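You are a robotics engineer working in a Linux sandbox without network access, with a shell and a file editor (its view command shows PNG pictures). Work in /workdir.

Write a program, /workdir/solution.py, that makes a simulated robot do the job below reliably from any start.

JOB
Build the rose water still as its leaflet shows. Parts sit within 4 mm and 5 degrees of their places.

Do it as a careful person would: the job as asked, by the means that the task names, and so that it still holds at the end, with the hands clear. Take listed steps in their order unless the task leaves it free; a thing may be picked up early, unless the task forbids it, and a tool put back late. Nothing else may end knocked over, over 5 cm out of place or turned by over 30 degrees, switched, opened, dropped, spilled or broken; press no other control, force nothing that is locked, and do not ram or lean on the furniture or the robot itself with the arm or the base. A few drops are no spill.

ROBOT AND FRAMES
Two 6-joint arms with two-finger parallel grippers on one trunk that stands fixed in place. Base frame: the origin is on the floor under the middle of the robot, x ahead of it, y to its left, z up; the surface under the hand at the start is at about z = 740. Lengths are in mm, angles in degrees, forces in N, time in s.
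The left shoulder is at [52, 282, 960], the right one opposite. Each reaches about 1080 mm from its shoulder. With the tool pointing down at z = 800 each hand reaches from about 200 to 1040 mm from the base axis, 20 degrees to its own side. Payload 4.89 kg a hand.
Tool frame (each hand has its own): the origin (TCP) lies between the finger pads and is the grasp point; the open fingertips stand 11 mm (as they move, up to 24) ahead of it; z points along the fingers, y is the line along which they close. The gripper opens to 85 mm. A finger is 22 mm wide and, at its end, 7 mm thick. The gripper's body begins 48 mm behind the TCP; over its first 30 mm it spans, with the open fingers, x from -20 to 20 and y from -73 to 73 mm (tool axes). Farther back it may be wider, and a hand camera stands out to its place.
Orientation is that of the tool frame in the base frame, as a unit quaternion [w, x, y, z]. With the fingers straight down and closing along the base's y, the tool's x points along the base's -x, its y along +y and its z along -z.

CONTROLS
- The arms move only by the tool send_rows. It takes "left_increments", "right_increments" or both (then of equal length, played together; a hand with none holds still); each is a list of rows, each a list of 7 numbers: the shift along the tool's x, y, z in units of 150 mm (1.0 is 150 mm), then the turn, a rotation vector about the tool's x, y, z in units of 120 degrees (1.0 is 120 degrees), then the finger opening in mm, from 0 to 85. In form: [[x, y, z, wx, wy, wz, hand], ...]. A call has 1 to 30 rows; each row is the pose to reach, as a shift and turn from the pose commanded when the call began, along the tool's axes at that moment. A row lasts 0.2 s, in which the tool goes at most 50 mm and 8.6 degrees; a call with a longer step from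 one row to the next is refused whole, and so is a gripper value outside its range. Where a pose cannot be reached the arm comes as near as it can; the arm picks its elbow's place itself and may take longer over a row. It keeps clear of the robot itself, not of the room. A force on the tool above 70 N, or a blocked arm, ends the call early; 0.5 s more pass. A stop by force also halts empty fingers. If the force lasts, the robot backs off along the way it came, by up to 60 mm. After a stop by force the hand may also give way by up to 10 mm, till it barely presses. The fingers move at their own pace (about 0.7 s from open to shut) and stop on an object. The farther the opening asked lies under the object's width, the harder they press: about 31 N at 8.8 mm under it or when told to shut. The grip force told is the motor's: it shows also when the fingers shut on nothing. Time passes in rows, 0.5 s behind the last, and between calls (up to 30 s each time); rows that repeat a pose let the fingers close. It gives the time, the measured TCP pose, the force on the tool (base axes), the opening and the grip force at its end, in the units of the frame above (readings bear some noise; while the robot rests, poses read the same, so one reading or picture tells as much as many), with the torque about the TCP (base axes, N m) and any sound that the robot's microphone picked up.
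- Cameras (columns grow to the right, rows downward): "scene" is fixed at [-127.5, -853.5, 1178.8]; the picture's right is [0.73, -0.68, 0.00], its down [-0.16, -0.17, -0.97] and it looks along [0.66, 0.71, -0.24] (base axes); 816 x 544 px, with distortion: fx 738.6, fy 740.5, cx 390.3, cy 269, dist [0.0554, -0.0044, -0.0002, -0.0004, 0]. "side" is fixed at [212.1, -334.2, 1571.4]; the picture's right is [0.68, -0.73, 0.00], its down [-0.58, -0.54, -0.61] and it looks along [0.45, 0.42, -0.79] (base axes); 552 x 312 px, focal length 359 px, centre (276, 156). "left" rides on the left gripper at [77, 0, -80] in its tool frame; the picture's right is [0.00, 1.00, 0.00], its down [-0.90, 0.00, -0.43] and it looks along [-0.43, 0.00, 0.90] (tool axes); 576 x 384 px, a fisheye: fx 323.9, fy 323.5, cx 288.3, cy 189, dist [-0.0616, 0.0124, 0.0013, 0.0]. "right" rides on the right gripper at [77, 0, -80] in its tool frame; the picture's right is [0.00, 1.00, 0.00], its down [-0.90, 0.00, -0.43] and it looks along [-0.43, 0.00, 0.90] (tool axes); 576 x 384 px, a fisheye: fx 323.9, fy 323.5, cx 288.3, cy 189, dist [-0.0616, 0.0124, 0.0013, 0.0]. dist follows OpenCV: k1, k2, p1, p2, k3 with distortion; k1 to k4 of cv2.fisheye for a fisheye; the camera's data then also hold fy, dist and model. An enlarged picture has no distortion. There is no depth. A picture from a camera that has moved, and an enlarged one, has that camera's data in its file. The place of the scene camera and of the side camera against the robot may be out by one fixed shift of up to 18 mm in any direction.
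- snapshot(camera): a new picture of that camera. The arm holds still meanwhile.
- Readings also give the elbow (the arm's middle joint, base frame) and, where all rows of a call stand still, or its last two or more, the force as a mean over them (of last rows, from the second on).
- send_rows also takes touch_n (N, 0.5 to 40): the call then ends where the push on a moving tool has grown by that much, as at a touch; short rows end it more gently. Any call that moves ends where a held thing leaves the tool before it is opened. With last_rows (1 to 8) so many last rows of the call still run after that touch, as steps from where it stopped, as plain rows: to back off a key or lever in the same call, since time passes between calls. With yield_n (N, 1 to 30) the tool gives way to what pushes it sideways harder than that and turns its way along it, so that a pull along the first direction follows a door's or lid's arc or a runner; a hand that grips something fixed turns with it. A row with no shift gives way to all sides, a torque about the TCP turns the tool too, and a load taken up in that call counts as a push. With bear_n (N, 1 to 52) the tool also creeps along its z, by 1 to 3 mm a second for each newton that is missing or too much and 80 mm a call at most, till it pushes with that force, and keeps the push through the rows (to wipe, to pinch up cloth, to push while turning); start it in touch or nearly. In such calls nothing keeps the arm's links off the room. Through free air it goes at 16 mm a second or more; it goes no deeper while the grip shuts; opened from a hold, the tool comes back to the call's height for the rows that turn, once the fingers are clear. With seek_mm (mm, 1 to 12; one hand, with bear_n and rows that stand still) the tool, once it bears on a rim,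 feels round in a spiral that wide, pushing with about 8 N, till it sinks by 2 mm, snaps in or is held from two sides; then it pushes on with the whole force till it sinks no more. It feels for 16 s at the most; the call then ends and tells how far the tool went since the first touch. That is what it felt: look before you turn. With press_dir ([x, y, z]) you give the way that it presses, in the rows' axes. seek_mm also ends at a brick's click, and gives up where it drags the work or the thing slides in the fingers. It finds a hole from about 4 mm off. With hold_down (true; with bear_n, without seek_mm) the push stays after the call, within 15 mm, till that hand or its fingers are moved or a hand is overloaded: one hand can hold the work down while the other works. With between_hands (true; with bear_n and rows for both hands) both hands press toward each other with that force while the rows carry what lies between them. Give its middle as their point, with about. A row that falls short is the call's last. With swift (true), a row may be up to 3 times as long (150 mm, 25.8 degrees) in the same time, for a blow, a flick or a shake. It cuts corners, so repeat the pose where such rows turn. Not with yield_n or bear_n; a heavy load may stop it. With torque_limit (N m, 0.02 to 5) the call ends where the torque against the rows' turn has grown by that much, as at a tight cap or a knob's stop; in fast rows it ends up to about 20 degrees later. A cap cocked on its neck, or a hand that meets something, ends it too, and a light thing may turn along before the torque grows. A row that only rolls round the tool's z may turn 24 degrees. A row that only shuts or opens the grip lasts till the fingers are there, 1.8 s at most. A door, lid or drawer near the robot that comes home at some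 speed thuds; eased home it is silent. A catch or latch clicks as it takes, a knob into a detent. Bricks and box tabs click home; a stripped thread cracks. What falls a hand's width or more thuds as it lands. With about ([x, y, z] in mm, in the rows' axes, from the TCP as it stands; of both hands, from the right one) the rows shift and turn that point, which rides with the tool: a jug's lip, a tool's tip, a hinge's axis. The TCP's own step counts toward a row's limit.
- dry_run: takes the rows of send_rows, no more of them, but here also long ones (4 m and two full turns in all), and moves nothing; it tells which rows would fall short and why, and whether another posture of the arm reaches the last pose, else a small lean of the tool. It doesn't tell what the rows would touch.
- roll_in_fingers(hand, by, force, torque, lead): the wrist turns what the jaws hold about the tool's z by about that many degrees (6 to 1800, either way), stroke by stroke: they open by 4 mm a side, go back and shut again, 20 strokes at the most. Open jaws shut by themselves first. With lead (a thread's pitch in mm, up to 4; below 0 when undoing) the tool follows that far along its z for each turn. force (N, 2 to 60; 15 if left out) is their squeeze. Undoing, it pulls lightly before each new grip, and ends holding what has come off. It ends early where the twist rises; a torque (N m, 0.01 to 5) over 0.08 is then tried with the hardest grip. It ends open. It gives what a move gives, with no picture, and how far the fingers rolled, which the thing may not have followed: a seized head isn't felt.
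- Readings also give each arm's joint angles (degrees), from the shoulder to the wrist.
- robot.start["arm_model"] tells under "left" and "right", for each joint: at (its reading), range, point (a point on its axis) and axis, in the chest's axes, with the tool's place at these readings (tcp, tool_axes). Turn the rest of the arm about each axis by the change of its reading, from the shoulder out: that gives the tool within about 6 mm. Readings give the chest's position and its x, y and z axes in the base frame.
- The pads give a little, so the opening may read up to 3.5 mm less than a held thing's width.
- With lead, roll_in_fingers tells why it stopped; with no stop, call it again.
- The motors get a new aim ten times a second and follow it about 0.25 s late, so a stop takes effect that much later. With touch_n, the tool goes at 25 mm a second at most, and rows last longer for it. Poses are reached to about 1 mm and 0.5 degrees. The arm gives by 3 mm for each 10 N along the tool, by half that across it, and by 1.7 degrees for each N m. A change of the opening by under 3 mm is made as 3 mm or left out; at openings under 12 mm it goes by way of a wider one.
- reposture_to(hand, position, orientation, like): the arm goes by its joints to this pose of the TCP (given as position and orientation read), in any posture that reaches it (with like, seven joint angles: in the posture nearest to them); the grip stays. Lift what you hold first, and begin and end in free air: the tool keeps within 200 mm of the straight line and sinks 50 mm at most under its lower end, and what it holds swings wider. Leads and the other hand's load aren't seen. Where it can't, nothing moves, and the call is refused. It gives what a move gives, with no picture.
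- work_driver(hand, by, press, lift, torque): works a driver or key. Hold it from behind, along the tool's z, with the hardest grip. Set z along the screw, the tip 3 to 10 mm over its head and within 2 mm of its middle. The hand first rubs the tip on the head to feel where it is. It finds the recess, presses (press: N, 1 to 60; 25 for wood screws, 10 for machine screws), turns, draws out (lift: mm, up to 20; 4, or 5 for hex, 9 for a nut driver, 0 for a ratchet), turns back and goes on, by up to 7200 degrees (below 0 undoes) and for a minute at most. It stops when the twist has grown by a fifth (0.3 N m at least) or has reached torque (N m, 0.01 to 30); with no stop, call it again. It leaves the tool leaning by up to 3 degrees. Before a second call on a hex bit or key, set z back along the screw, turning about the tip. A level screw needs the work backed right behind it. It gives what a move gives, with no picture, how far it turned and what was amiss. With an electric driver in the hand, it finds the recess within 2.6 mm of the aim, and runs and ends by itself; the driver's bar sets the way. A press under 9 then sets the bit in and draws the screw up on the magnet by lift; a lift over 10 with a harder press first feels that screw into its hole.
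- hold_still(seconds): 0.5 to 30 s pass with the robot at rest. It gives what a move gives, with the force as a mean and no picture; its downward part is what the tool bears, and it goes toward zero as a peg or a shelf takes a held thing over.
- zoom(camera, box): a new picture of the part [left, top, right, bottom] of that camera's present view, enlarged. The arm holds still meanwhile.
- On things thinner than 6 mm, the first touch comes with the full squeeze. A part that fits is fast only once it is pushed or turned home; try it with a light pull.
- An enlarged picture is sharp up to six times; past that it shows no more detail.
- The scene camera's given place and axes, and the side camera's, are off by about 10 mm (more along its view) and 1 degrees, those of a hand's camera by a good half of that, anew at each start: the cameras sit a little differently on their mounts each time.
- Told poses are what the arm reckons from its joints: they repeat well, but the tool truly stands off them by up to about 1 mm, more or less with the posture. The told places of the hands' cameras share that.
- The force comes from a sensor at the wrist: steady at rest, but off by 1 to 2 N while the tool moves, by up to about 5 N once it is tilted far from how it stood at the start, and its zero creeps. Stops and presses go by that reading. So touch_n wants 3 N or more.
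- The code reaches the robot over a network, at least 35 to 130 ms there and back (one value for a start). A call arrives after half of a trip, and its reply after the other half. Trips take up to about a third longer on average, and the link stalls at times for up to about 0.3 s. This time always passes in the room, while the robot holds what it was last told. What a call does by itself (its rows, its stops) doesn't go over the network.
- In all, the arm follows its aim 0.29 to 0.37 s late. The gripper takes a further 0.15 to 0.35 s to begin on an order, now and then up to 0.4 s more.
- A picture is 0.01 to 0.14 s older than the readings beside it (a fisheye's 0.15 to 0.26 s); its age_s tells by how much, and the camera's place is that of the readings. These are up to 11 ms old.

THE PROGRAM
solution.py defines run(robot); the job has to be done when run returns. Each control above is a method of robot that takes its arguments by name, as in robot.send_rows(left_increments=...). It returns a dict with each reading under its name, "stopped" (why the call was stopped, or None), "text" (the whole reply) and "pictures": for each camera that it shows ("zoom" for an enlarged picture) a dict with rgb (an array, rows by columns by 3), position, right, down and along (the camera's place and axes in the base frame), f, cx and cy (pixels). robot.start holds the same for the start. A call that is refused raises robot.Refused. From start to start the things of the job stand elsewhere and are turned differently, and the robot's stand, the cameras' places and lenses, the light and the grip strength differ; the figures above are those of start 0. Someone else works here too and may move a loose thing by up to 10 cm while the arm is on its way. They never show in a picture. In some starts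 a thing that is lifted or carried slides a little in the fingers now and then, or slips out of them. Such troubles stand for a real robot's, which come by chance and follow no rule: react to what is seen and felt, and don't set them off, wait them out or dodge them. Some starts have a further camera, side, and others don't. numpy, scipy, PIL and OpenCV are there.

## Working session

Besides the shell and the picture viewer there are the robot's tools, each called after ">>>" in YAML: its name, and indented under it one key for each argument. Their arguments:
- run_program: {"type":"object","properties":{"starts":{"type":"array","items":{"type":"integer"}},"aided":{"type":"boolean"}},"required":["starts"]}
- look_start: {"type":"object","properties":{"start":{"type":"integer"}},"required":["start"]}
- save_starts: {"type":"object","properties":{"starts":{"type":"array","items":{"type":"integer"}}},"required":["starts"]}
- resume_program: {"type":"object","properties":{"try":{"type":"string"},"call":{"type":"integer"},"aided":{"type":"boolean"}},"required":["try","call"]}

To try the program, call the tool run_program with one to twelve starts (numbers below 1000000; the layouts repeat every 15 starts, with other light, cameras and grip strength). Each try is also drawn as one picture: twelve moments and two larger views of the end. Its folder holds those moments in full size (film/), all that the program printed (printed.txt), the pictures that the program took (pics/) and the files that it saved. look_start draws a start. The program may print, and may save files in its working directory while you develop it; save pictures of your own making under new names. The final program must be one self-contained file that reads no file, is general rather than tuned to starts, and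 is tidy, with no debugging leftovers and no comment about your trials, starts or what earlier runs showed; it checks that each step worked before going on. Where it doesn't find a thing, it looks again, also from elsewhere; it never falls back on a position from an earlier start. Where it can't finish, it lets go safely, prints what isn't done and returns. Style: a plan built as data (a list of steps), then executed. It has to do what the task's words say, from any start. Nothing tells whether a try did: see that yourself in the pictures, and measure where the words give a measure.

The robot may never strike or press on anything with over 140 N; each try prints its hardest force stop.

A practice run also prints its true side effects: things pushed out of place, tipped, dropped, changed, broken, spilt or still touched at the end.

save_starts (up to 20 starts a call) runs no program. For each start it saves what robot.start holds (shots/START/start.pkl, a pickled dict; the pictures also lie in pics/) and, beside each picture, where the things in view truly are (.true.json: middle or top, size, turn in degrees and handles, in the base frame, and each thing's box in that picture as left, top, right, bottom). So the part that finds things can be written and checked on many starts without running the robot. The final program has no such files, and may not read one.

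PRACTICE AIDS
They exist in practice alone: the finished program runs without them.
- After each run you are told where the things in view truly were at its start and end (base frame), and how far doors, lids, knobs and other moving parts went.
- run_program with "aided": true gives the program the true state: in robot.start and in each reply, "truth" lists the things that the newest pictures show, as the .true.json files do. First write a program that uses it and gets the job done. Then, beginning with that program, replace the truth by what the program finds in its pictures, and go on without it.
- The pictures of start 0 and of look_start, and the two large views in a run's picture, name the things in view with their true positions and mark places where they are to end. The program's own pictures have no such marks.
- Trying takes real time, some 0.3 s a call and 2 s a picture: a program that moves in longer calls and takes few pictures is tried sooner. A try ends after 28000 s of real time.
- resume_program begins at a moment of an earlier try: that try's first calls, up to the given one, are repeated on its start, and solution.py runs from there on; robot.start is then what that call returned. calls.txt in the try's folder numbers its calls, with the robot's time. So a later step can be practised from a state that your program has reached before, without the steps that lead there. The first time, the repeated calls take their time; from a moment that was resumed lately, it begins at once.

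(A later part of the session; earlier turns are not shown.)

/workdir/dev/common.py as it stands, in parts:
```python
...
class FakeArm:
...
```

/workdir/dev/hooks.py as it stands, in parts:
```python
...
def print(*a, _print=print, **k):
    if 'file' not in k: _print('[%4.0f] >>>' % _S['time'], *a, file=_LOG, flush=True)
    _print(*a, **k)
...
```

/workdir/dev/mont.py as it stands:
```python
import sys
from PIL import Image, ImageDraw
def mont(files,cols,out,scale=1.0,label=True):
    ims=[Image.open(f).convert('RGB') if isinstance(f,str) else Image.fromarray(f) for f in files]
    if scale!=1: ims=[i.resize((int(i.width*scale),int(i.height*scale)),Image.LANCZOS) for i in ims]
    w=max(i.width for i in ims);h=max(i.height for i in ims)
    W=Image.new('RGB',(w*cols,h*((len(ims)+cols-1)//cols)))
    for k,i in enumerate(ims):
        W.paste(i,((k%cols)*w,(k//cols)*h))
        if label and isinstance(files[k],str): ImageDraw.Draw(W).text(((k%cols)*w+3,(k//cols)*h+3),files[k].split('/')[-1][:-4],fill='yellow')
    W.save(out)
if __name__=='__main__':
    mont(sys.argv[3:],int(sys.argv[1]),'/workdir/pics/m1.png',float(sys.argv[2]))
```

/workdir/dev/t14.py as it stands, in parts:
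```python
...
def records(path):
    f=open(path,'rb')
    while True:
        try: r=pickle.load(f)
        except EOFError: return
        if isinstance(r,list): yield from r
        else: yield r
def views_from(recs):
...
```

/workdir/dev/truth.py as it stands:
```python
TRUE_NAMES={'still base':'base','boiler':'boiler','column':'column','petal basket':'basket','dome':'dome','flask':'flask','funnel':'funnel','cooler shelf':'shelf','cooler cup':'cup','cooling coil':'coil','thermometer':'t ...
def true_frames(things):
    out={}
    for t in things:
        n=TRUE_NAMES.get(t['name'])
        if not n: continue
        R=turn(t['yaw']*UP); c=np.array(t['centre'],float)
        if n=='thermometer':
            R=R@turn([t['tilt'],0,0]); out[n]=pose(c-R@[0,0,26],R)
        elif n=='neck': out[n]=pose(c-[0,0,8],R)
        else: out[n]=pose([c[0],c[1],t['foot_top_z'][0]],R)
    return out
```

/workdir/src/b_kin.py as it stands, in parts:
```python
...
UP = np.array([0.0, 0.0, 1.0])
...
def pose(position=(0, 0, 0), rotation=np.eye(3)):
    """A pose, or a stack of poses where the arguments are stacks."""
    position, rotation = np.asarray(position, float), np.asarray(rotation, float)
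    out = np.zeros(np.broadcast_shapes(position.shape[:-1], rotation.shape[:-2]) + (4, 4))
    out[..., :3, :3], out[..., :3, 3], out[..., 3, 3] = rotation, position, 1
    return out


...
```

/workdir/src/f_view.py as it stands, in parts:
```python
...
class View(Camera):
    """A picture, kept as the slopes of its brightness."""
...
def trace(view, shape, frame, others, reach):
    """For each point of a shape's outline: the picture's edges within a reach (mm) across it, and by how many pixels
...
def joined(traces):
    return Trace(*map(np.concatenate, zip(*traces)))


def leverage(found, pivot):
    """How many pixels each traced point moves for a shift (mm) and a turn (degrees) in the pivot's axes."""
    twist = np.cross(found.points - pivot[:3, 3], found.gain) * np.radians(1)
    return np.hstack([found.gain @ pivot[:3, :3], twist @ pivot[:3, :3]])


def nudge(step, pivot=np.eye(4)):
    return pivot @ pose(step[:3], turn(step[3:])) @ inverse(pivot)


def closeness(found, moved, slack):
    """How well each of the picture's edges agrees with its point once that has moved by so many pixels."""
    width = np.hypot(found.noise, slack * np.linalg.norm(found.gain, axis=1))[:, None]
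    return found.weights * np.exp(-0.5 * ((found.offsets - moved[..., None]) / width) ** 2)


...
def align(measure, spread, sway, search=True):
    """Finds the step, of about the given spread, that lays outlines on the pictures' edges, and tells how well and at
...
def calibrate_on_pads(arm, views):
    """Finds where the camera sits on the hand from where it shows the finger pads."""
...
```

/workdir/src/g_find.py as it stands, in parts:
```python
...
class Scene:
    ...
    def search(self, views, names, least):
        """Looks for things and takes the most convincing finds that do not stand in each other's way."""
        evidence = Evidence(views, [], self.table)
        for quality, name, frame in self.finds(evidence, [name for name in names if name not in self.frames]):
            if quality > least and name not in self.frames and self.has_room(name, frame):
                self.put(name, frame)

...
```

```bash
cd /workdir && cat src/g_find.py
```

```text
# ---------------------------------------------------------------------------------------------------- finding things

TABLE = 740.0
AREA = (300.0, -650.0), (1250.0, 750.0)
PITCH = 5.0

# Hue, its tolerance and the least saturation of the coloured materials, against the table's grey.
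HUES = {"copper": (324, 14, 0.3), "brass": (283, 16, 0.3), "wood": (306, 8, 0.22), "pink": (18, 18, 0.25),
        "teal": (178, 45, 0.1)}


def ramp(value, low, high):
    return np.clip((value - low) / (high - low), 0, 1)


def blurred(image, sigma):
    return cv2.GaussianBlur(image, (0, 0), sigma)


class Wide(View):
    """A picture of much of the table. Its suits tell, from 0 to 1, how well each pixel suits each material."""

    def study(self, light, steepness):
        light = np.log(light + 8)
        spots = np.stack(np.meshgrid(*np.linspace(*AREA, 50).T, TABLE), axis=-1).reshape(-1, 3)
        columns, rows = self.project(spots[self.sees(spots, [])]).astype(int).T
        light -= np.median(light[rows, columns] if len(rows) > 20 else light.reshape(-1, 3), axis=0)
        red, blue, bright = light[..., 0] - light[..., 1], light[..., 2] - light[..., 1], light.mean(axis=2)
        hue, saturation = np.degrees(np.arctan2(blue, red)), np.hypot(red, blue)
        suits = {name: ramp(np.abs((hue - middle + 180) % 360 - 180), 1.5 * width, 0.7 * width) *
                 ramp(saturation, 0.5 * least, 1.2 * least) for name, (middle, width, least) in HUES.items()}
        grey, edgy = ramp(saturation, 0.35, 0.18), ramp(steepness - 2.5 * self.grain, 0.008, 0.06)
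        bold = np.maximum(1 - grey, ramp(bright, -0.6, -0.8)) * (1 - suits["teal"])
        plain = 1 - cv2.dilate(cv2.morphologyEx(bold, cv2.MORPH_OPEN, np.ones((7, 7))), np.ones((11, 11)))
        suits["wood"] *= ramp(saturation, 0.8, 0.6)
        suits["dark"] = grey * ramp(bright, -0.4, -0.75)
        suits["steel"] = suits["glass"] = ramp(blurred(edgy * plain, 1.5), 0.05, 0.6)
        suits["mesh"] = grey * (0.6 + 0.4 * suits["steel"])
        suits["paper"] = (blurred(bright, 3) - blurred(bright, 10)) / 0.08
        self.suits = Packed(np.dstack([suits[name] for name in MATERIALS]))

    def uncovered(self, placed):
        """A mask of the pixels that show neither the hand nor one of the (shape, frame) things, but for the plate."""
        mask = np.ones(self.size[::-1], np.float32)
        for shape, frame in [*self.own, *placed]:
            for solid, hull in zip(shape.solids, shape.hulls):
                at = self.project(carry(frame, hull))
                if solid is not PLATE and self.holds(at).any():
                    cv2.fillConvexPoly(mask, cv2.convexHull(at[at[:, 0] > -1000].astype(np.int32)), 0)
        return Packed(cv2.erode(mask, np.ones((7, 7)), borderValue=0))


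def nearest(views, frame):
    """The few nearest views that have the frame's origin in the picture."""
    showing = [view for view in views if view.sees(frame[None, :3, 3], [])[0]]
    return sorted(showing, key=lambda view: np.linalg.norm(view.eye - frame[:3, 3]))[:4]


def scattered(points, count):
    """The indices of some of the points that lie far from each other."""
    chosen, gap = [], np.full(len(points), np.inf)
    for _ in range(count):
        chosen.append(np.argmax(gap))
        gap = np.minimum(gap, np.linalg.norm(points - points[chosen[-1]], axis=1))
    return np.array(chosen)


class Evidence:
    """What several wide views agree on: for level planes over the table, how well each spot suits each material."""

    def __init__(self, views, placed, table, area=AREA):
        self.views, self.placed, self.table = views, placed, table
        self.masks = [view.uncovered(placed) for view in views]
        self.spots = np.stack(np.meshgrid(*[np.arange(low, high, PITCH) for low, high in zip(*area)]), axis=-1)
        self.planes = {}

    def plane(self, height):
        """The summed suitability of each material and the number of views that see each spot."""
        if height not in self.planes:
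            points = np.insert(self.spots, 2, self.table + height, axis=2)
            total, count = 0, 0
            for view, mask in zip(self.views, self.masks):
                at = view.project(points)
                seen = mask.at(at)
                total, count = total + view.suits.at(at) * seen[..., None], count + seen
            self.planes[height] = np.abs(np.moveaxis(total, 2, 0)).astype(np.float16, order="C"), count
        return self.planes[height]

    def response(self, points, materials, layer, unseen):
        """For each spot: the mean suitability at the points when they are moved there."""
        total = 0
        for (x, y, z), material in zip(points, materials):
            suits, count = self.plane(max(round(z / layer), 1) * layer)
            mean = (suits[material].astype(np.float32) + 0.7 * unseen) / (count + 0.7)
            move = np.array([[1, 0, -round(x / PITCH)], [0, 1, -round(y / PITCH)]], np.float32)
            total = total + cv2.warpAffine(mean, move, mean.shape[::-1], flags=cv2.INTER_NEAREST)
        return total / len(points)

    def guesses(self, shape, rest):
        """The frames in which a shape, resting in the given way, suits the evidence best."""
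        random, coarse = np.random.default_rng(0), 2 if shape.radius > 200 else 1
        covered = shape.hides(shape.points + 0.5 * shape.normals, carry(inverse(rest.frame), [1e4 * UP])[0])
        tops = np.flatnonzero((shape.normals @ rest.frame[2, :3] > 0.3) & ~covered)
        middle = carry(rest.frame, shape.points[tops]).mean(axis=0) * [1, 1, 0]
        on = carry(rest.frame, shape.points[tops]) - middle
        off = random.choice(on, 2000) + 13 * coarse * random.choice(around(1, 1, 32), 2000)
        off = off[cKDTree(on[:, :2]).query(off[:, :2])[0] > 9 * coarse]
        some, off = scattered(on, 24 * coarse ** 2), off[scattered(off, 20 * coarse)]
        own, main = shape.materials[tops][some], [np.bincount(shape.materials[tops]).argmax()] * len(off)
        scores = np.array([self.response(carry(spin(yaw), on[some]), own, 8 * coarse, 0.0) -
                           0.7 * self.response(carry(spin(yaw), off), main, 8 * coarse, 0.7) for yaw in rest.yaws])
        peaks = np.argwhere((scores > 0.05) & (scores == ndimage.maximum_filter(scores, (3, 5, 5), mode="wrap")))
        frames = []
        for k, row, column in peaks[np.argsort(-scores[tuple(peaks.T)])][:200]:
            frame = pose([*self.spots[row, column], self.table]) @ spin(rest.yaws[k]) @ pose(-middle) @ rest.frame
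            if len(frames) < 10 and sum(apart(shape, frame, other) < 40 for other in frames) < 4:
                frames.append(frame)
        return frames

    def tumbles(self, shape):
        """Frames in any attitude in which a shape suits the evidence, by a random search of many at once."""
        random, some = np.random.default_rng(0), scattered(shape.points, 48)
        material = np.bincount(shape.materials).argmax()
        planes = [self.plane(height) for height in range(0, 128, 8)]
        volume = np.array([(suits[material] + 0.2) / (count + 0.7) for suits, count in planes], np.float32) ** 2
        hull = shape.points[some] - shape.middle
        probes = np.vstack([0.9 * hull, hull + 12 * unit(shape.normals[some] + unit(hull))])

        def score(frames):
            cells = (carry(frames, probes) - [*self.spots[0, 0], self.table]) / [PITCH, PITCH, 8]
            on, off = np.split(ndimage.map_coordinates(volume, cells.T[::-1], order=1, mode="nearest"), 2)
            return on.mean(axis=0) - 0.7 * off.mean(axis=0) + 0.2 * np.minimum(cells[:, :len(hull), 2].min(axis=1), 0)

        likely = volume[1:8].ravel().astype(float) ** 3
        layer, row, column = np.unravel_index(random.choice(len(likely), 6000, p=likely / likely.sum()), volume.shape)
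        frames = pose(np.insert(self.spots[row, column], 2, self.table + 8 + 8 * layer, axis=1),
                      Rotation.from_quat(random.normal(size=(len(row), 4))).as_matrix())
        scores = score(frames)
        for size in np.geomspace(16, 2.5, 60):
            shift, twist = size * random.normal(size=(2, len(frames), 3))
            tries = pose(frames[:, :3, 3] + 0.5 * shift, turn(twist) @ frames[:, :3, :3])
            gains = np.maximum(score(tries) - scores, 0)
            frames[gains > 0], scores = tries[gains > 0], scores + gains
            best = np.argsort(-scores)[:len(scores) * 15 // 16]
            frames, scores = frames[best], scores[best]
        frames = frames @ pose(-shape.middle)
        return frames[scattered(carry(frames, shape.points[some[:3]]).reshape(-1, 9), 16)]

    def agreement(self, shape, frame):
        """How well the colours suit a shape where the views show it."""
        pick = np.linspace(0, len(shape.points) - 1, 120).astype(int)
        points, values = carry(frame, shape.points[pick] + 0.5 * shape.normals[pick]), []
        for view in nearest(self.views, frame):
            seen = view.sees(points, [(shape, frame), *self.placed])
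            values.extend(view.suits.at(view.project(points)[None])[0, np.arange(120), shape.materials[pick]][seen])
        return np.mean(np.abs(values)) if values else 0.0


def apart(shape, first, second):
    """How far a shape's middle is from one frame to another."""
    return np.linalg.norm(carry(first, [shape.middle]) - carry(second, [shape.middle]))


def bulk(name, frame):
    """The spot (x, y) over which most of a thing is."""
    return carry(frame, SHAPES[name].points)[:, :2].mean(axis=0)


def centred(name, rest, yaw, point):
    """The frame of a thing that rests, turned by a yaw, with its bulk over a point."""
    return pose(point) @ spin(yaw) @ pose([*-bulk(name, rest.frame), 0]) @ rest.frame


def overlap(first, second):
    """The share of one (shape, frame) thing's surface that lies within the other's solids."""
    points, inside = carry(inverse(second[1]) @ first[1], first[0].points[::5]), False
    for solid, hull in zip(second[0].solids, second[0].hulls):
        local, corners = carry(inverse(solid.frame), points), carry(inverse(solid.frame), hull)
        inside = inside | np.all((local > corners.min(axis=0) - 1) & (local < corners.max(axis=0) + 1), axis=1)
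    return np.mean(inside)


def loose_spread(name, frame, shift, angle, rise=0):
    """How a thing that rests on the table may be off: the turn of a round one that stands does not count."""
    stands = SYMMETRY.get(name) is ROUND and abs(frame[2, 2]) > 0.99
    return shift, shift, rise, 0, 0, 0 if stands else angle


Find = namedtuple("Find", "quality name frame")


class Scene:
    """What is known of the table: where the things are, which parts are fitted, and what else stands about."""

    def __init__(self):
        self.table = TABLE
        self.frames, self.laid_out, self.last_seen = {}, {}, {}
        self.fitted = []
        self.clutter = np.zeros((0, 3))
        self.doubt = 0.0

    def placed(self, *without):
        """The (shape, frame) of the known things but some. With the base, the fitted parts are left out too."""
        left_out = [*without, *(self.fitted if "base" in without else [])]
        return [(SHAPES[name], frame) for name, frame in self.frames.items() if name not in left_out]

    def riders(self):
        return [(SHAPES[name], self.frames[name]) for name in self.fitted]

    def goal(self, step):
        """The frame that the step's part has when it is fitted."""
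        own = np.array([joint.point for joint in step.joints], float)
        seats = np.array([carry(self.frames[joint.seat], [joint.seat_point])[0] for joint in step.joints])
        yaws = [np.degrees(np.arctan2(*(ends[-1] - ends[0])[1::-1])) for ends in (seats, own)]
        return pose(seats.mean(axis=0)) @ spin(yaws[0] - yaws[1]) @ pose(-own.mean(axis=0))

    def put(self, name, frame):
        """Notes where a thing is. The fitted parts go along with the base."""
        for rider in self.fitted if name == "base" else []:
            self.frames[rider] = frame @ inverse(self.frames[name]) @ self.frames[rider]
        self.frames[name] = frame

    def forget(self, name):
        self.last_seen[name] = self.frames.pop(name)
        self.fitted = [other for other in self.fitted if other != name]

    def has_room(self, name, frame):
        thing = SHAPES[name], frame
        return all(max(overlap(thing, other), overlap(other, thing)) < 0.35 for other in self.placed(name))

    def rests(self, name):
        """The ways in which a thing may rest. A part that was lost may have fallen."""
        return [LAID_OUT[name], *(FALLEN.get(name, []) if name in self.last_seen else [])]

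    def grounded(self, name, frame):
        """A frame on the table, lifted onto the still's plate if a part there would be over it."""
        if name in FALLEN and "base" in self.frames:
            middle = carry(inverse(self.frames["base"]) @ frame, [SHAPES[name].middle])[0]
            return shifted(frame, np.all(np.abs(middle[:2]) < PLATE.half[:2]) * PLATE_TOP * UP)
        return frame

    def guesses(self, evidence, name):
        """Frames in which a thing may be, each with how far it may be off."""
        shape, rests = SHAPES[name], self.rests(name)
        for rest in rests:
            for frame in evidence.guesses(shape, rest):
                shift, angle = 3 + shape.radius / 35, 0.45 * np.ptp(rest.yaws[:2])
                yield self.grounded(name, frame), loose_spread(name, frame, shift, angle)
        for frame in evidence.tumbles(shape) if len(rests) > 1 else []:
            yield frame, (5, 5, 5, 12, 12, 12)

    def frames_at(self, name, spot):
        """The frames in which a thing may rest with its bulk over a spot (x, y)."""
        frames = [self.grounded(name, centred(name, rest, yaw, [*spot, self.table]))
                  for rest in self.rests(name) for yaw in rest.yaws]
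        return [frame for frame in frames if self.has_room(name, frame)]

    def finds(self, evidence, names):
        """Where things may be, going by their colours and edges, the most convincing find first."""
        finds = []
        for name in names:
            for guess, spread in self.guesses(evidence, name):
                views = nearest(evidence.views, guess)
                if len(views) > 1 and self.has_room(name, guess):
                    frame, support, _ = fit(SHAPES[name], guess, views, self.placed(name), spread)
                    finds.append(Find(support * min(evidence.agreement(SHAPES[name], frame) / 0.65, 1), name, frame))
        return sorted(finds, key=lambda find: -find.quality)

    def search(self, views, names, least):
        """Looks for things and takes the most convincing finds that do not stand in each other's way."""
        evidence = Evidence(views, [], self.table)
        for quality, name, frame in self.finds(evidence, [name for name in names if name not in self.frames]):
            if quality > least and name not in self.frames and self.has_room(name, frame):
                self.put(name, frame)

    def calibrate(self, arms, views):
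        names = [name for name in self.frames if name != "leaflet"]
        placed, rise = calibrate_on_things(arms, views, [(SHAPES[name], self.frames[name]) for name in names])
        self.table += rise
        self.frames = {name: shifted(frame, rise * UP) for name, frame in self.frames.items()}
        self.frames.update({name: frame for name, (_, frame) in zip(names, placed)})

    def add_stand(self, views, part):
        """Adds the block or rest under a part, if the part is laid out on one."""
        name, seat, yaws = STANDS[part]
        if part in self.frames and self.frames[part][2, 2] > 0.99:
            guesses = self.frames[part] @ spin(np.array(yaws)) @ pose(-np.array(seat))
            views, spread = nearest(views, guesses[0]), (1, 1, 0, 0, 0, 6 * (len(yaws) > 1))
            if views and abs(guesses[0][2, 3] - self.table) < 4:
                fits = [fit(SHAPES[name], guess, views, self.placed(name), spread) for guess in guesses]
                self.put(name, max(fits, key=lambda found: found.support).frame)

    def map_clutter(self, views):
        """Notes where the views agree that something stands on the table that is none of the known things."""
        evidence, solid, points = Evidence(views, self.placed(), self.table), True, []
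        for height in range(16, 90, 12):
            suits, count = evidence.plane(height)
            solid = solid & (count > 1.5) & (suits[:MATERIALS.index("glass")].sum(axis=0) > 0.7 * count)
            solid = ndimage.binary_opening(solid, np.ones((2, 2)))
            points.append(np.insert(evidence.spots[solid], 2, self.table + height, axis=1))
        self.clutter = np.vstack(points)
        self.clear_clutter()

    def clear_clutter(self):
        """Drops the clutter that the known things account for."""
        known = np.vstack([carry(frame, shape.points) for shape, frame in self.placed()] + [UP])
        self.clutter = self.clutter[cKDTree(known[:, :2]).query(self.clutter[:, :2], distance_upper_bound=40)[0] > 30]
```

```bash
cd /workdir && d=runs/019_start114; rm -f pics/m1.png; python3 dev/mont.py 4 0.6 $d/fit001_* $d/fit002_* $d/fit041_* $d/fit042_* $d/fit045_* $d/fit108_* $d/fit113_* $d/fit114_*; ls pics/m1.png; ls $d/pics | head -30
```

```text
pics/m1.png
000_left.json
000_left.png
000_right.json
000_right.png
000_scene.json
000_scene.png
000_side.json
000_side.png
006_left.json
006_left.png
009_left.json
009_left.png
011_left.json
011_left.png
014_left.json
014_left.png
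016_left.json
016_left.png
019_left.json
019_left.png
021_left.json
021_left.png
024_zoom.json
024_zoom.png
026_zoom.json
026_zoom.png
031_right.json
031_right.png
034_right.json
034_right.png
```

View /workdir/pics/m1.png

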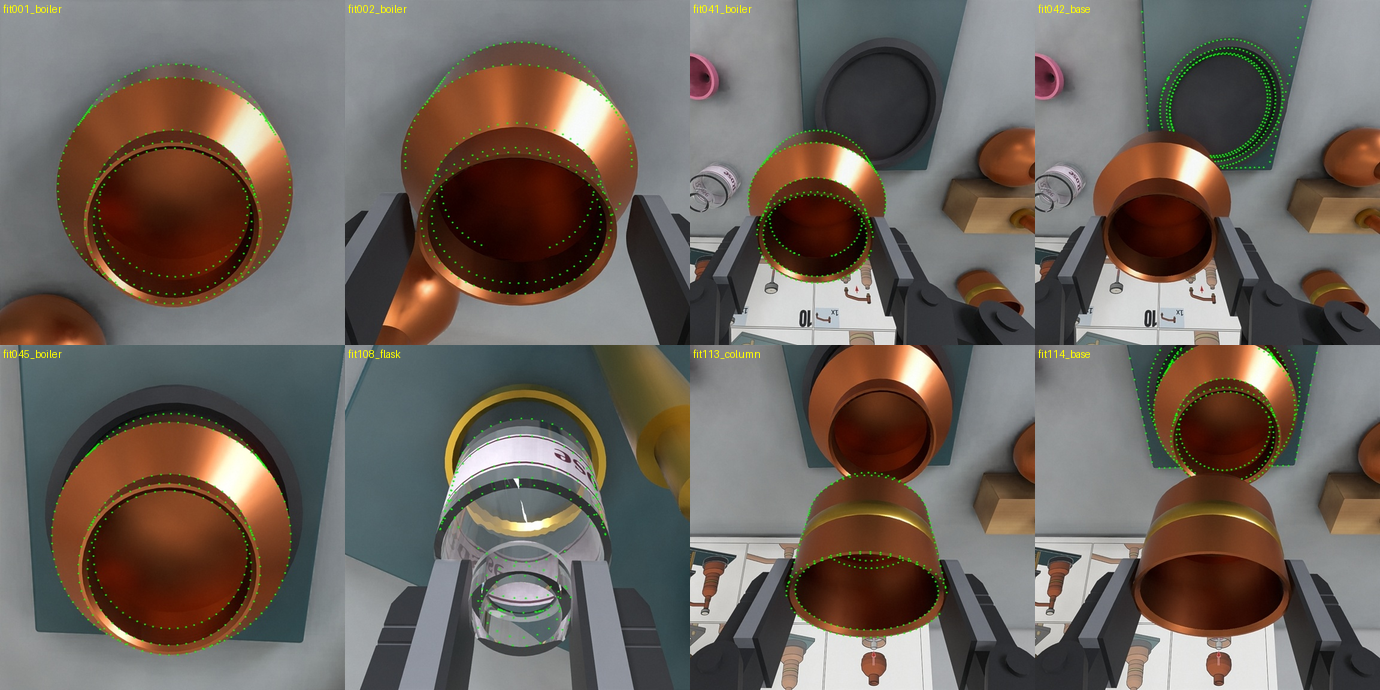

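```bash
cd /workdir && cat dev/rec.py; cat > dev/t30.py <<'EOF'
import sys, glob, pickle, re
import numpy as np
from scipy.spatial.transform import Rotation
np.set_printoptions(suppress=True, precision=1, linewidth=200)
def recs(p):
    with open(p,'rb') as f:
        while True:
            try: yield pickle.load(f)
            except EOFError: return
for d in sorted(sum([glob.glob(f'/workdir/runs/{r}_start*') for r in sys.argv[1:]], [])):
    try:
        for r in recs(d + '/log.pkl'):
            if r['who'] == 'survey': break
    except Exception as e: print(d, e); continue
    m = {v['hand']: v['mount'] for v in r['views']}
    txt = open(d + '/log.txt').read()
    out = {}
    hand = None
    for line in txt.splitlines():
        k = re.search(r'PICK \w+ (left|right)', line)
        if k: hand = k.group(1)
        if 'HANDOVER' in line: hand = None
        k = re.search(r'sight_load .* err \[([^\]]*)\]', line)
        if k and hand: out.setdefault(hand, []).append([float(x) for x in k.group(1).split()])
    print(d[-12:], 'table %.1f' % r['scene']['table'], *['%s %s %s err %s |' % (h[0], m[h][:3,3], Rotation.from_matrix(m[h][:3,:3]).as_rotvec(degrees=True), np.median(out.get(h, [[0,0,0]]), axis=0)) for h in m])
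EOF
python3 dev/t30.py 016 017 018 019
```

```text
exec(open('dev/t11.py').read())
def records(run):
    out=[]
    with open(f'/workdir/runs/{run}/log.pkl','rb') as f:
        while True:
            try: out.append(pickle.load(f))
            except EOFError: return out
def scene_of(r):
    sc=Scene(); sc.__dict__.update(r['scene']); return sc
def parked(s):
    arms=sim_arms(s)
    for a in arms: a.aim=downward(450,650*a.linkage.side,1100)
    return arms
def why(sc,arms,name,frame,top=8,gap=None):
    sp=Space(sc,name); rows=[]; rise=(sp.lift(name,frame)+5)*UP
    for a in arms:
        for g in GRIPS[name]:
            tools=frame@SYMMETRY[name]@g.tool
            path=[tools,backed(tools,25),backed(tools,50),shifted(tools,rise)]; T=np.concatenate(path)
            play=a.linkage.solve(T)[1].reshape(4,-1).min(0); tilt=angle_between(tools[:,:3,2],-UP); ok=(play>-8)&(tilt<96)
            if not ok.any(): continue
            T=np.concatenate(np.array(path)[:,ok])
            hand=sp.hand_room(T,g.width+(gap or 6)).reshape(4,-1).min(0); links=sp.arm_room(a,T).reshape(4,-1).min(0)
            for p,h,l,t,k in zip(play[ok],hand,links,tilt[ok],tools[ok]): rows.append((min(p,h,l),a.hand,g.width,p,h,l,t,k[:3,2]))
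    rows.sort(key=lambda r:-r[0])
    for r in rows[:top]: print('  %s w%.0f play %.1f hand %.1f links %.1f tilt %.0f'%r[1:7],r[7])
s/016_start0 table 739.8 l [ 1.9  6.3 -3.7] [-0.2  0.5  0.3] err [ 0.7 -0.2  0.6] | r [ 1.1 -6.6 -1.7] [-0.4 -0.5 -0.3] err [-0.3  0.3 -0.1] |
s/016_start1 table 738.4 l [2.6 8.6 8.1] [-0.1 -0.1 -0.2] err [-0.2  0.5 -0.4] | r [ 6.4 -2.5  2.4] [-0.  -0.6  0.1] err [-0.7  0.1 -0.9] |
s/016_start2 table 739.1 l [-3.  -0.7 -8.5] [0.6 0.4 0.5] err [-0.2  0.1 -0.6] | r [0.7 3.8 4.7] [-0.2  0.2 -0.4] err [-0.2  0.7 -0.8] |
s/016_start3 table 739.4 l [-2.7 -2.5  6.9] [ 0.1  0.2 -0.3] err [ 0.   0.2 -0.1] | r [-3.5  1.8  4.6] [0.4 0.4 0.3] err [-0.6  1.1 -0.4] |
s/016_start4 table 739.7 l [-5.4 -5.   4.4] [-0.2 -0.5 -0.1] err [ 0.5 -0.1  0.2] | r [ 5.7 -1.9  8. ] [-0.3 -0.1  0.5] err [ 0.1 -0.4 -0.7] |
s/016_start5 table 737.9 l [-0.3  3.8 -7. ] [ 0.3  0.4 -0.1] err [-0.6 -0.7 -0.8] | r [5.6 5.2 7.4] [-0.1 -0.4  0.4] err [ 0.   0.5 -0.5] |
s/016_start6 table 738.6 l [-6.3 -2.4  0.1] [-0.2 -0.7 -0.1] err [0. 0. 0.] | r [  0.3  -2.4 -15.5] [0.5 0.3 0.2] err [0. 0. 0.] |
s/016_start7 table 740.2 l [-4.   1.1  7.7] [ 0.3  0.1 -0.3] err [0.6 0.3 0.5] | r [-1.6 -5.1 15.2] [-0.3  0.1  0.4] err [0. 0. 0.] |
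s/017_start0 table 739.8 l [ 1.9  6.5 -3.7] [-0.2  0.5  0.3] err [0.7 0.1 0.4] | r [ 1.2 -6.5 -1.8] [-0.4 -0.5 -0.3] err [-0.5  0.3 -0.3] |
s/017_start1 table 738.4 l [2.4 8.6 8.3] [-0.1 -0.1 -0.2] err [-0.3  0.4 -0.8] | r [ 6.4 -2.5  2.5] [-0.  -0.6  0.1] err [-0.5  0.1 -1.1] |
s/017_start2 table 739.0 l [-3.  -0.8 -8.6] [0.6 0.4 0.5] err [ 0.3 -0.1 -0.5] | r [0.7 3.8 4.7] [-0.2  0.2 -0.4] err [-0.4  0.7 -1. ] |
s/017_start3 table 739.3 l [-2.7 -2.5  6.9] [ 0.1  0.2 -0.3] err [0.2 0.1 0.1] | r [-3.4  1.7  4.7] [0.4 0.3 0.2] err [ 0.3 -0.3 -0.5] |
s/017_start4 table 739.6 l [-5.4 -5.   4.3] [-0.2 -0.4 -0.1] err [ 0.2 -0.5  0.2] | r [ 5.7 -2.1  7.9] [-0.3 -0.1  0.5] err [-0.2 -0.1  0.1] |
s/017_start5 table 738.6 l [-0.3  3.9 -7.4] [ 0.3  0.4 -0. ] err [-0.5 -0.7 -0.8] | r [5.5 5.6 6.7] [-0.1 -0.4  0.4] err [ 0.2 -0.2 -0.5] |
s/017_start6 table 738.6 l [-6.5 -2.5  0.2] [-0.2 -0.7 -0.1] err [0. 0. 0.] | r [  0.4  -2.4 -15.5] [0.5 0.3 0.2] err [0. 0. 0.] |
s/017_start7 table 740.1 l [-4.   1.1  7.8] [ 0.3  0.1 -0.3] err [0. 0. 0.] | r [-1.7 -5.2 15.2] [-0.4  0.1  0.4] err [0. 0. 0.] |
018_start100 table 739.6 l [-2.3 -3.4 -7.8] [ 0.2 -0.5 -0. ] err [0.1 0.1 0.3] | r [-2.  -4.6  3.5] [ 0.2 -0.5 -0.3] err [ 0.2  0.1 -0.5] |
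018_start101 table 738.8 l [-2.6 -1.   3.8] [ 0.2 -0.   0.1] err [ 0.1 -0.5 -0.7] | r [-4.3  0.1  4.6] [-0.3  0.1 -0.8] err [-0.1  0.6 -1.4] |
018_start102 table 739.6 l [-2.7 -3.5  9.8] [ 0.2  0.4 -0.1] err [ 0.1 -0.5  0.3] | r [ 8.3  0.  -0.1] [ 0.   0.2 -0.4] err [ 0.4  0.1 -0.5] |
018_start103 table 738.7 l [-5.4  1.5  0.5] [ 0.1 -0.1 -0.3] err [-0.1  0.5 -0.7] | r [-5.4  0.2  0.7] [-0.1 -0.3  0.1] err [-0.1 -0.6 -0.8] |
018_start104 table 739.5 l [ 2.1 -0.1 -8.5] [-0.5  0.1 -0.3] err [-0.1  0.2  0.4] | r [ 3.2 -2.2  1.9] [ 0.5 -0.3  0.3] err [-0.2  0.2 -0.3] |
018_start105 table 739.2 l [-1.1  2.   3.4] [-0.5  0.2 -0.3] err [-0.1  0.3  0.1] | r [-3.  -0.6  6. ] [ 0.1  0.4 -0.2] err [-0.2  0.2  0.1] |
018_start106 table 739.5 l [1.5 1.1 4.1] [ 0.1  0.1 -0.1] err [0.4 0.  0.1] | r [-0.2  0.4  5.9] [ 0.1 -0.3  0. ] err [-0.1  1.  -0.5] |
018_start107 table 739.0 l [-2.9  0.6 -6. ] [ 0.4 -0.6  0.1] err [-0.2  0.2 -0.6] | r [-2.7  4.8 -0.5] [-0.   0.3 -0.5] err [-0.3  0.9 -0.9] |
018_start108 table 738.6 l [7.5 2.6 3.9] [ 0.2  0.4 -0.3] err [-0.2 -0.5 -0.4] | r [1.9 3.  7.3] [ 0.3  0.4 -0.2] err [ 0.1  0.1 -1.8] |
018_start109 table 739.1 l [-12.2  -4.2 -13.4] [ 0.3 -0.  -0.1] err [ 0.2  0.7 -0.4] | r [ 0.7 -6.3 -2.1] [ 0.1 -0.4 -0.1] err [ 0.2  0.2 -0.3] |
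018_start110 table 738.8 l [-3.7  4.2  4.3] [ 0.3 -0.2 -0.2] err [ 0.2  0.4 -0.2] | r [-5.4 -6.1 -4. ] [-0.1  0.3  0.6] err [ 0.2  0.1 -0.6] |
018_start112 table 739.4 l [ 2.  -3.1  5.1] [0.2 0.1 0.3] err [-0.1  0.2 -0.1] | r [ 0.4 -4.5  1.5] [0.5 0.  0.1] err [-0.8  1.2 -0.1] |
019_start113 table 738.6 l [-3.7 -1.6 -1.8] [ 0.3 -0.4  0.3] err [ 0.5 -0.3 -0.3] | r [ 5.3 -1.3 -9.6] [-0.2 -0.3  0.1] err [-0.2 -0.2 -0.9] |
019_start114 table 740.1 l [ 1.   0.2 10.3] [ 0.2 -0.6 -0.3] err [-0.2  0.1  7.6] | r [ 6.9 -0.2  4.2] [ 0.1  0.2 -0. ] err [0. 0. 0.] |
019_start115 table 739.7 l [-2.6 -5.7 -1.6] [-0.3  0.1 -0.1] err [0.  0.1 0.3] | r [ 5.2  0.7 -2.9] [-0.8 -0.5 -0.7] err [-0.1  0.1 -0.4] |
019_start116 table 739.1 l [-2.1  7.5 13.6] [ 0.5 -0.3 -0.1] err [-0.2  0.3  0.5] | r [ 2.6 -5.2 15.4] [-0.5  0.  -0.1] err [ 0.4  0.6 -0.9] |
019_start117 table 739.2 l [ 3.5  0.7 -6.2] [-0.6 -0.2  0.5] err [-0.1  0.   0.1] | r [0.7 0.1 0.2] [-0.7 -0.2  0.8] err [-0.2  0.5 -0.9] |
019_start118 table 739.1 l [-1.9  3.  13.3] [ 0.1 -0.2 -0.3] err [-0.5  0.6  0. ] | r [-2.   0.8  2.2] [-0.4 -0.   0.2] err [ 0.2  0.3 -0.5] |
019_start119 table 739.6 l [  4.2  -1.5 -10.6] [-0.1 -0.  -0.3] err [ 0.3 -0.4  0.1] | r [ 2.1 -0.6  9.2] [ 0.1 -0.9  0.2] err [-0.4  1.  -0.5] |
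019_start120 table 738.6 l [-1.  -2.7  8.2] [-0.2 -0.8 -0.3] err [-0.5 -0.6 -0.6] | r [-1.4 -0.3  7.2] [ 0.1 -0.3  0.2] err [ 0.8  0.1 -0.4] |
019_start121 table 739.5 l [4.1 1.5 3. ] [-0.3  0.3 -0.1] err [0.5 0.3 0.2] | r [ 3.1  2.6 10.6] [-0.3 -0.5 -0.2] err [0.3 0.7 0. ] |
019_start122 table 739.3 l [3.6 4.  3.8] [ 0.4 -0.5 -0.2] err [ 0.2  0.2 -0.4] | r [ 1.2 -2.7  2.4] [ 0.3 -0.7 -0.1] err [ 0.   1.9 -0.8] |
```

```bash
cd /workdir && cat dev/t11.py | head -60; cat runs/019_start114/pics/024_zoom.json; echo; head -32 runs/019_start114/calls.txt | cut -c1-200; cat dev/t28.py; sed -n 1,201p src/d_shapes.py | sed -n 150,201p
```

```text
exec(open('dev/common.py').read()); exec(open('dev/layouts.py').read())
VARS=(0,.7,1)
def simulate(sc,arms,st):
    n=st.part; goal=sc.goal(st); out=[]
    for k in range(3):
        m=next((m for m in (plan_move(sc,arms,n,goal,v) for v in VARS) if np.isfinite(m.cost)),Move(np.inf,0,0,None)); tg=goal if m.stopover is None else shifted(m.stopover,DROP*UP)
        if not np.isfinite(m.cost): out.append(n[:4]+' NONE'); break
        a,g=m.pick.arm,m.pick.grip; sp=Space(sc,n); pick=sc.frames[n]@m.pick.turn@g.tool
        a.opening=sp.opening(pick,g.width); a.load=None; bad=' r1!'*(Space(sc).route(a,backed(pick,HOVERS[-1])) is None)
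        a.aim=shifted(pick,sp.lift(n,sc.frames[n])*UP); a.load=Load(n,inverse(g.tool),None); a.opening=g.width; hands=a.hand[0].upper()
        for h in m.handovers:
            bad+=' rg!'*(sp.route(a,h.frame@g.tool) is None); a.aim=aside(a,h.frame@g.tool)[1]; a.load=None
            bad+=' rp!'*(sp.route(a,downward(450,650*a.linkage.side,1100)) is None); a.aim=downward(450,650*a.linkage.side,1100)
            hands+='(%.0f,%.0f)'%(angle_between((h.frame@g.tool)[:3,2],-UP),angle_between((h.frame@h.grip.tool)[:3,2],-UP))
            a,g=h.arm,h.grip; a.aim=downward(450,650*a.linkage.side,1100); bad+=' rt!'*(sp.route(a,aside(a,h.frame@g.tool)[1]) is None); a.aim=h.frame@g.tool; a.load=Load(n,inverse(g.tool),None); hands+=a.hand[0].upper()
        put=tg@sp.options(n,tg,[(a,g)])[0].turn@g.tool
        bad+=' r2!'*(sp.route(a,shifted(put,sp.lift(n,tg)*UP)) is None); a.aim=backed(put,HOVERS[-1]); a.load=None
        out.append('%s%.0f %s%.1f %d/%d%s%s'%(n[:4],g.width,hands,m.cost,angle_between(pick[:3,2],-UP),angle_between(put[:3,2],-UP),bad,' RELAY'*(m.stopover is not None)))
        sc.frames[n]=tg if m.stopover is None else m.stopover
        if m.stopover is None: break
    sc.frames[n]=goal; return out
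if __name__=='__main__' and 't11' in sys.argv[0]:
  for s in map(int,sys.argv[1:]):
    sc=layout(s); arms=sim_arms(s); out=[]; t0=time.time()
    for a in arms: a.aim=downward(450,650*a.linkage.side,1100)
    for st in PLAN:
        if st.part in sc.frames: out+=simulate(sc,arms,st)
        else: sc.frames[st.part]=sc.goal(st)
    print(s,'%.0fs'%(time.time()-t0),' | '.join(out),flush=True)
{"position": [400.4, 100.8, 1176.8], "right": [0.0004, 1.0, 0.0034], "down": [0.9371, -0.0016, 0.3489], "along": [0.3489, 0.0029, -0.9371], "f": 616.3, "cx": 288.6, "cy": 99.2, "age_s": 0.196}
1 1.8 s send_rows
2 3.0 s send_rows
3 7.2 s send_rows
4 9.7 s send_rows
5 9.8 s snapshot
6 12.8 s send_rows
7 12.8 s snapshot
8 16.6 s send_rows
9 16.7 s snapshot
10 21.1 s send_rows
11 21.1 s snapshot
12 24.9 s send_rows
13 25.0 s snapshot
14 28.8 s send_rows
15 28.8 s snapshot
16 32.0 s send_rows
17 32.1 s snapshot
18 34.2 s send_rows
19 34.3 s zoom
20 36.3 s send_rows
21 36.3 s zoom
22 38.7 s send_rows
23 42.9 s send_rows
24 45.6 s send_rows
25 45.7 s snapshot
26 48.7 s send_rows
27 48.8 s snapshot
28 52.6 s send_rows
29 52.6 s snapshot
30 57.0 s send_rows
31 57.0 s snapshot
32 60.9 s send_rows
exec(open('dev/t14.py').read())
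for p in sys.argv[1:]:
    R=list(records(f'runs/{p}/log.pkl')); count={}
    for k,r in enumerate(R):
        if r['who']!='finds' or r['name'] not in GRIPS or not r['truth']: continue
        name=r['name']; key=name,tuple(r['truth']['centre']); count[key]=count.get(key,0)+1
        if count[key]>2: continue
        shape=SHAPES[name]; sc=Scene(); sc.__dict__.update(r['scene']); sc.last_seen.setdefault(name,None); tc=np.array(r['truth']['centre'])
        views=views_from(r['views']); t0=time.time()
        placed=[(SHAPES[n],f) for n,f in sc.frames.items() if n not in (name,STANDS.get(name,[0])[0])]
        finds=sc.finds(Evidence(views,placed,sc.table,r['area']),[name]); t1=time.time()
        d=lambda f:np.linalg.norm(carry(f,[shape.middle])[0]-tc)
        out=' | '.join('%.2f e%.0f/%.0f'%(f.quality,d(f.frame),angle_between(f.frame[:3,2],UP)) for f in finds[:3])
        near=[f.frame for f in finds if d(f.frame)<35][:8]
        ins=[q for q in R[k:] if q['who']=='inspect' and q['name']==name and q['truth'] and np.allclose(q['truth']['centre'],tc,atol=2) and d(q['frame'])<40]
        if ins and near:
            q=ins[0]; vs=views_from(q['views']); others=[(SHAPES[n],f) for n,f in q['others']]
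            fits=[climb(shape,Fit(g,0,0),vs,others) for g in near]; f=max(fits,key=lambda f:f.support)
            out+='  => %.2f e%.1f/%.0f (%d of %d)'%(f.support,d(f.frame),angle_between(f.frame[:3,2],UP),sum(g.support>f.support-.03 for g in fits),len(fits))
        print(p[1:3]+p[9:],name[:6],'tilt',r['truth']['tilt'],len(views),'v %.0fs %.0fs'%(t1-t0,time.time()-t1),out,flush=True)
    def hides(self, points, eye):
        ray = unit(eye - points)
        miss = self.middle - points
        miss = miss - np.maximum(np.sum(miss * ray, axis=1), 0)[:, None] * ray
        hidden, open_ = np.zeros(len(points), bool), np.flatnonzero(np.linalg.norm(miss, axis=1) < self.radius)
        for solid in self.solids:
            if len(open_) and solid.material != "glass":
                back = inverse(solid.frame)
                hit = solid.hides(carry(back, points[open_]), carry(back, [eye])[0])
                hidden[open_[hit]], open_ = True, open_[~hit]
        return hidden


# ---------------------------------------------------------------------------------------------------- the hand

def fingertip(opening):
    """How far the fingertips stand ahead of the TCP."""
    return np.sqrt(57.5 ** 2 - (opening / 2 - 5.7) ** 2) - 33


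def link(start, end, half_width, radius, frame):
    """A bar of the finger mechanism between two points (y, z)."""
    start, end = np.array([0, *start]), np.array([0, *end])
    return Slab("dark", (-radius, -half_width, -radius), (radius, half_width, np.linalg.norm(end - start) + radius),
                frame @ frame_from(start, end - start, [1, 0, 0]), edged=False)


@functools.lru_cache(maxsize=64)
def gripper(opening):
    """The fingers and the palm in the tool frame. Only the pads show edges."""
    gap, tip = opening / 2, fingertip(opening)
    crank = np.array([55, -63.5]) + np.array([7, -23.5]) * opening / 85
    solids = [Slab("dark", (-30, -38, -95), (30, 38, -64), edged=False)]
    for side in spin(0), spin(180):
        solids += [Slab("dark", (-11, gap, tip - 37.5), (11, gap + 7, tip), side, rounding=5.0),
                   Slab("dark", (-8, gap + 1, tip - 42), (8, gap + 13.5, tip - 6), side, edged=False),
                   link((gap + 7.5, tip - 44.5), (gap + 25.5, tip - 51), 14, 6.5, side),
                   link((13.2, -77.5), (gap + 7.5, tip - 44.5), 19.5, 6.0, side),
                   link((gap + 25.5, tip - 51), crank, 14, 6.5, side),
                   link((31, -93), crank, 14, 7.0, side)]
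    return Shape(solids, spacing=20.0)


CAMERA = np.array([77.0, 0.0, -80.0])
WRIST_BALLS = [(0, 0, -105, 44), (0, 0, -135, 44), (0, 0, -165, 44), (0, 0, -200, 48), (0, 0, -242, 55),
               (0, 0, -275, 50), (81, 0, -89, 25), (58, 0, -105, 18)]
LINK_RADIUS = 68.0


@functools.lru_cache(maxsize=64)
def hand_balls(opening):
    return np.vstack([solid.balls() for solid in gripper(opening).solids] + [WRIST_BALLS])
```

```bash
cd /workdir && cat dev/common.py dev/t14.py; ls runs; cat runs/019_start114/pics/021_left.json
```

```text
import pickle,json,glob,sys,time,os
for _f in sorted(glob.glob('/workdir/src/*.py')): exec(compile(open(_f).read(),_f,'exec'))
np.set_printoptions(suppress=True,precision=2,linewidth=200)
sys.path.insert(0,'/workdir/dev')
from mont import mont
exec(open('/workdir/dev/truth.py').read())
def truth_of(start):
    T={}
    for f in glob.glob(f'/workdir/shots/{start%15}/pics/*.true.json'):
        for t in json.load(open(f))['things']: T[t['name']]=t
    return true_frames(T.values())
def draw(view,placed,scale=1,others=()):
    im=cv2.resize(view.rgb,None,fx=scale,fy=scale,interpolation=cv2.INTER_CUBIC)
    for shape,frame in placed:
        P,T=view.outline(shape,frame,[p for p in list(placed)+list(others) if p[0] is not shape])
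        for u in view.project(P):
            cv2.circle(im,tuple(np.round(((u+.5)*scale-.5)*16).astype(int)),12,(0,255,0),-1,cv2.LINE_AA,4)
    return im
class FakeArm:
    def __init__(s,hand): s.hand=hand; s.mount=np.eye(4)
def views_of(path,key='full',arms=None,keep=lambda l:True):
    L=pickle.load(open(path,'rb')); arms=arms or {h:FakeArm(h) for h in('left','right')}; out=[]
    for l in L:
        if not keep(l) or l.get(key) is None: continue
        a=arms[l['hand']]; a.tool=l['tool']; a.width=min(l.get('width',85),85); v=View(l[key],a); v.log=l; out.append(v)
    return arms,out
exec(open('dev/common.py').read())
def records(path):
    f=open(path,'rb')
    while True:
        try: r=pickle.load(f)
        except EOFError: return
        if isinstance(r,list): yield from r
        else: yield r
def views_from(recs):
    out=[]
    for r in recs:
        a=FakeArm(r['hand']); a.tool=r['tool']; a.width=r['width']; a.mount=r['mount']; a.load=Load(*r['load'][:2],None) if r['load'] else None
        p=dict(r['pic'])
        if 'jpg' in p: p['rgb']=cv2.imdecode(p['jpg'],1)
        out.append((Wide if p.get("model")=="fisheye" else View)(p,a,a.load)); out[-1].rgb=p['rgb']
    return out
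002_start4
003_start0
004_start0
005_start1
006_start2
007_start11
008_start15
008_start16
008_start17
009_start15
009_start16
009_start21
009_start22
009_start24
009_start25
010_start0
010_start1
010_start3
011_start0
012_start0
012_start11
012_start2
012_start4
012_start5
012_start6
012_start8
012_start9
013_start15
013_start16
013_start18
013_start19
013_start20
013_start21
013_start22
013_start24
013_start25
013_start27
013_start28
013_start32
014_start14
014_start16
014_start18
014_start19
015_start16
015_start17
015_start18
015_start19
015_start20
015_start21
015_start22
015_start24
016_start0
016_start1
016_start2
016_start3
016_start4
016_start5
016_start6
016_start7
017_start0
017_start1
017_start2
017_start3
017_start4
017_start5
017_start6
017_start7
018_start100
018_start101
018_start102
018_start103
018_start104
018_start105
018_start106
018_start107
018_start108
018_start109
018_start110
018_start112
019_start113
019_start114
019_start115
019_start116
019_start117
019_start118
019_start119
019_start120
019_start121
019_start122
{"position": [400.4, 100.8, 1176.8], "right": [0.0004, 1.0, 0.0034], "down": [0.9371, -0.0015, 0.349], "along": [0.349, 0.003, -0.9371], "f": 323.9, "cx": 288.3, "cy": 189.0, "fy": 323.5, "dist": [-0.0616, 0.0124, 0.0013, 0.0], "model": "fisheye", "age_s": 0.174}
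```

```bash
cd /workdir && cat > dev/t31.py <<'EOF'
exec(open('dev/t14.py').read())
def survey_of(run):
    r=next(r for r in records(f'runs/{run}/log.pkl') if r['who']=='survey')
    arms={h:FakeArm(h) for h in('left','right')}; wide=views_from(r['views']); final={}
    for v in wide: final[v.arm.hand]=v.arm.mount; v.arm=arms[v.arm.hand]
    zooms=sorted(glob.glob(f'runs/{run}/pics/*_zoom.json'))[:4]; pads=[]
    for f,h,w in zip(zooms,['left','left','right','right'],[50,20,50,20]):
        p=json.load(open(f)); p['rgb']=cv2.imread(f[:-4]+'png')[...,::-1].copy(); a=arms[h]
        last=[v for v in wide if v.arm is a][-1]; a.tool=last.tool; a.width=w
        v=View(p,a); v.rgb=p['rgb']; pads.append(v)
    return r,arms,wide,pads,final
def pad_support(arm,views,mount):
    arm.mount=mount; f=joined([trace(v,v.fingers,v.tool,[],1) for v in views])
    return closeness(f,np.zeros(len(f.points)),0.1).max(axis=1).mean()
if __name__=='__main__' and 't31' in sys.argv[0]:
  for run in sys.argv[1:]:
    r,arms,wide,pads,final=survey_of(run)
    for h,a in arms.items():
        vs=[v for v in wide+pads if v.arm is a]; t0=time.time()
        calibrate_on_pads(a,vs); m=a.mount; print(run,h,'pads',m[:3,3],'sup %.2f'%pad_support(a,vs,m),'final',final[h][:3,3],'sup %.2f'%pad_support(a,vs,final[h]),'%.1fs'%(time.time()-t0))
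        for z in (-20,-10,10,20):
            def measure(step,reach):
                a.mount=nudge(step)@pose(z*UP)
                traces=[trace(v,v.fingers,v.tool,[],reach) for v in vs]
                return joined(traces),np.vstack([-leverage(f,v.frame) for f,v in zip(traces,vs)])
            step,sup,n=align(measure,(5,5,5,.1,.1,.1),5); print('    from',z,step[:3]+z*UP,'%.2f'%sup,n)
EOF
python3 dev/t31.py 019_start114 019_start116 018_start109
```

```text
019_start114 left pads [ 0.22  6.66 -2.88] sup 0.14 final [ 0.97  0.24 10.31] sup 0.38 0.1s
    from -20 [  3.49   5.71 -11.99] 0.09 569
    from -10 [  1.19  14.03 -12.58] 0.10 556
    from 10 [ 0.37 -3.36 17.59] 0.61 549
    from 20 [ 0.39 -3.36 17.61] 0.61 549
019_start114 right pads [ 7.35 -0.28  4.36] sup 0.60 final [ 6.89 -0.18  4.2 ] sup 0.60 0.1s
    from -20 [  5.28   5.9  -17.73] 0.13 555
    from -10 [ 7.41  3.89 -4.36] 0.30 567
    from 10 [ 7.35 -0.28  4.37] 0.60 570
    from 20 [ 7.38 -3.39 10.9 ] 0.43 569
019_start116 left pads [-2.49  6.73 14.15] sup 0.65 final [-2.07  7.54 13.64] sup 0.62 0.1s
    from -20 [  9.85  -2.88 -17.48] 0.28 548
    from -10 [-11.96  -1.44  -8.72] 0.20 565
    from 10 [-2.49  6.72 14.16] 0.65 572
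    from 20 [-2.48  6.72 14.17] 0.65 572
019_start116 right pads [2.83 0.74 4.25] sup 0.33 final [ 2.63 -5.2  15.39] sup 0.59 0.1s
    from -20 [  2.74  11.88 -19.49] 0.09 541
    from -10 [ 2.86  5.24 -4.96] 0.15 570
    from 10 [ 2.81 -4.1  14.17] 0.66 566
    from 20 [ 2.82 -7.53 21.25] 0.49 490
018_start109 left pads [-9.03 -0.51 -6.44] sup 0.32 final [-12.23  -4.2  -13.4 ] sup 0.61 0.1s
    from -20 [-12.35   0.46 -24.34] 0.28 522
    from -10 [-12.35  -4.99 -12.8 ] 0.65 556
    from 10 [-6.66 -2.22  4.65] 0.34 573
    from 20 [-6.68 -4.1   8.7 ] 0.32 573
018_start109 right pads [-0.07 -6.43 -2.37] sup 0.63 final [ 0.73 -6.25 -2.1 ] sup 0.61 0.1s
    from -20 [ -0.19   2.98 -21.88] 0.14 558
    from -10 [-0.08 -6.43 -2.39] 0.64 572
    from 10 [-0.06 -6.44 -2.36] 0.63 572
    from 20 [ -0.05 -12.28   9.88] 0.39 519
```

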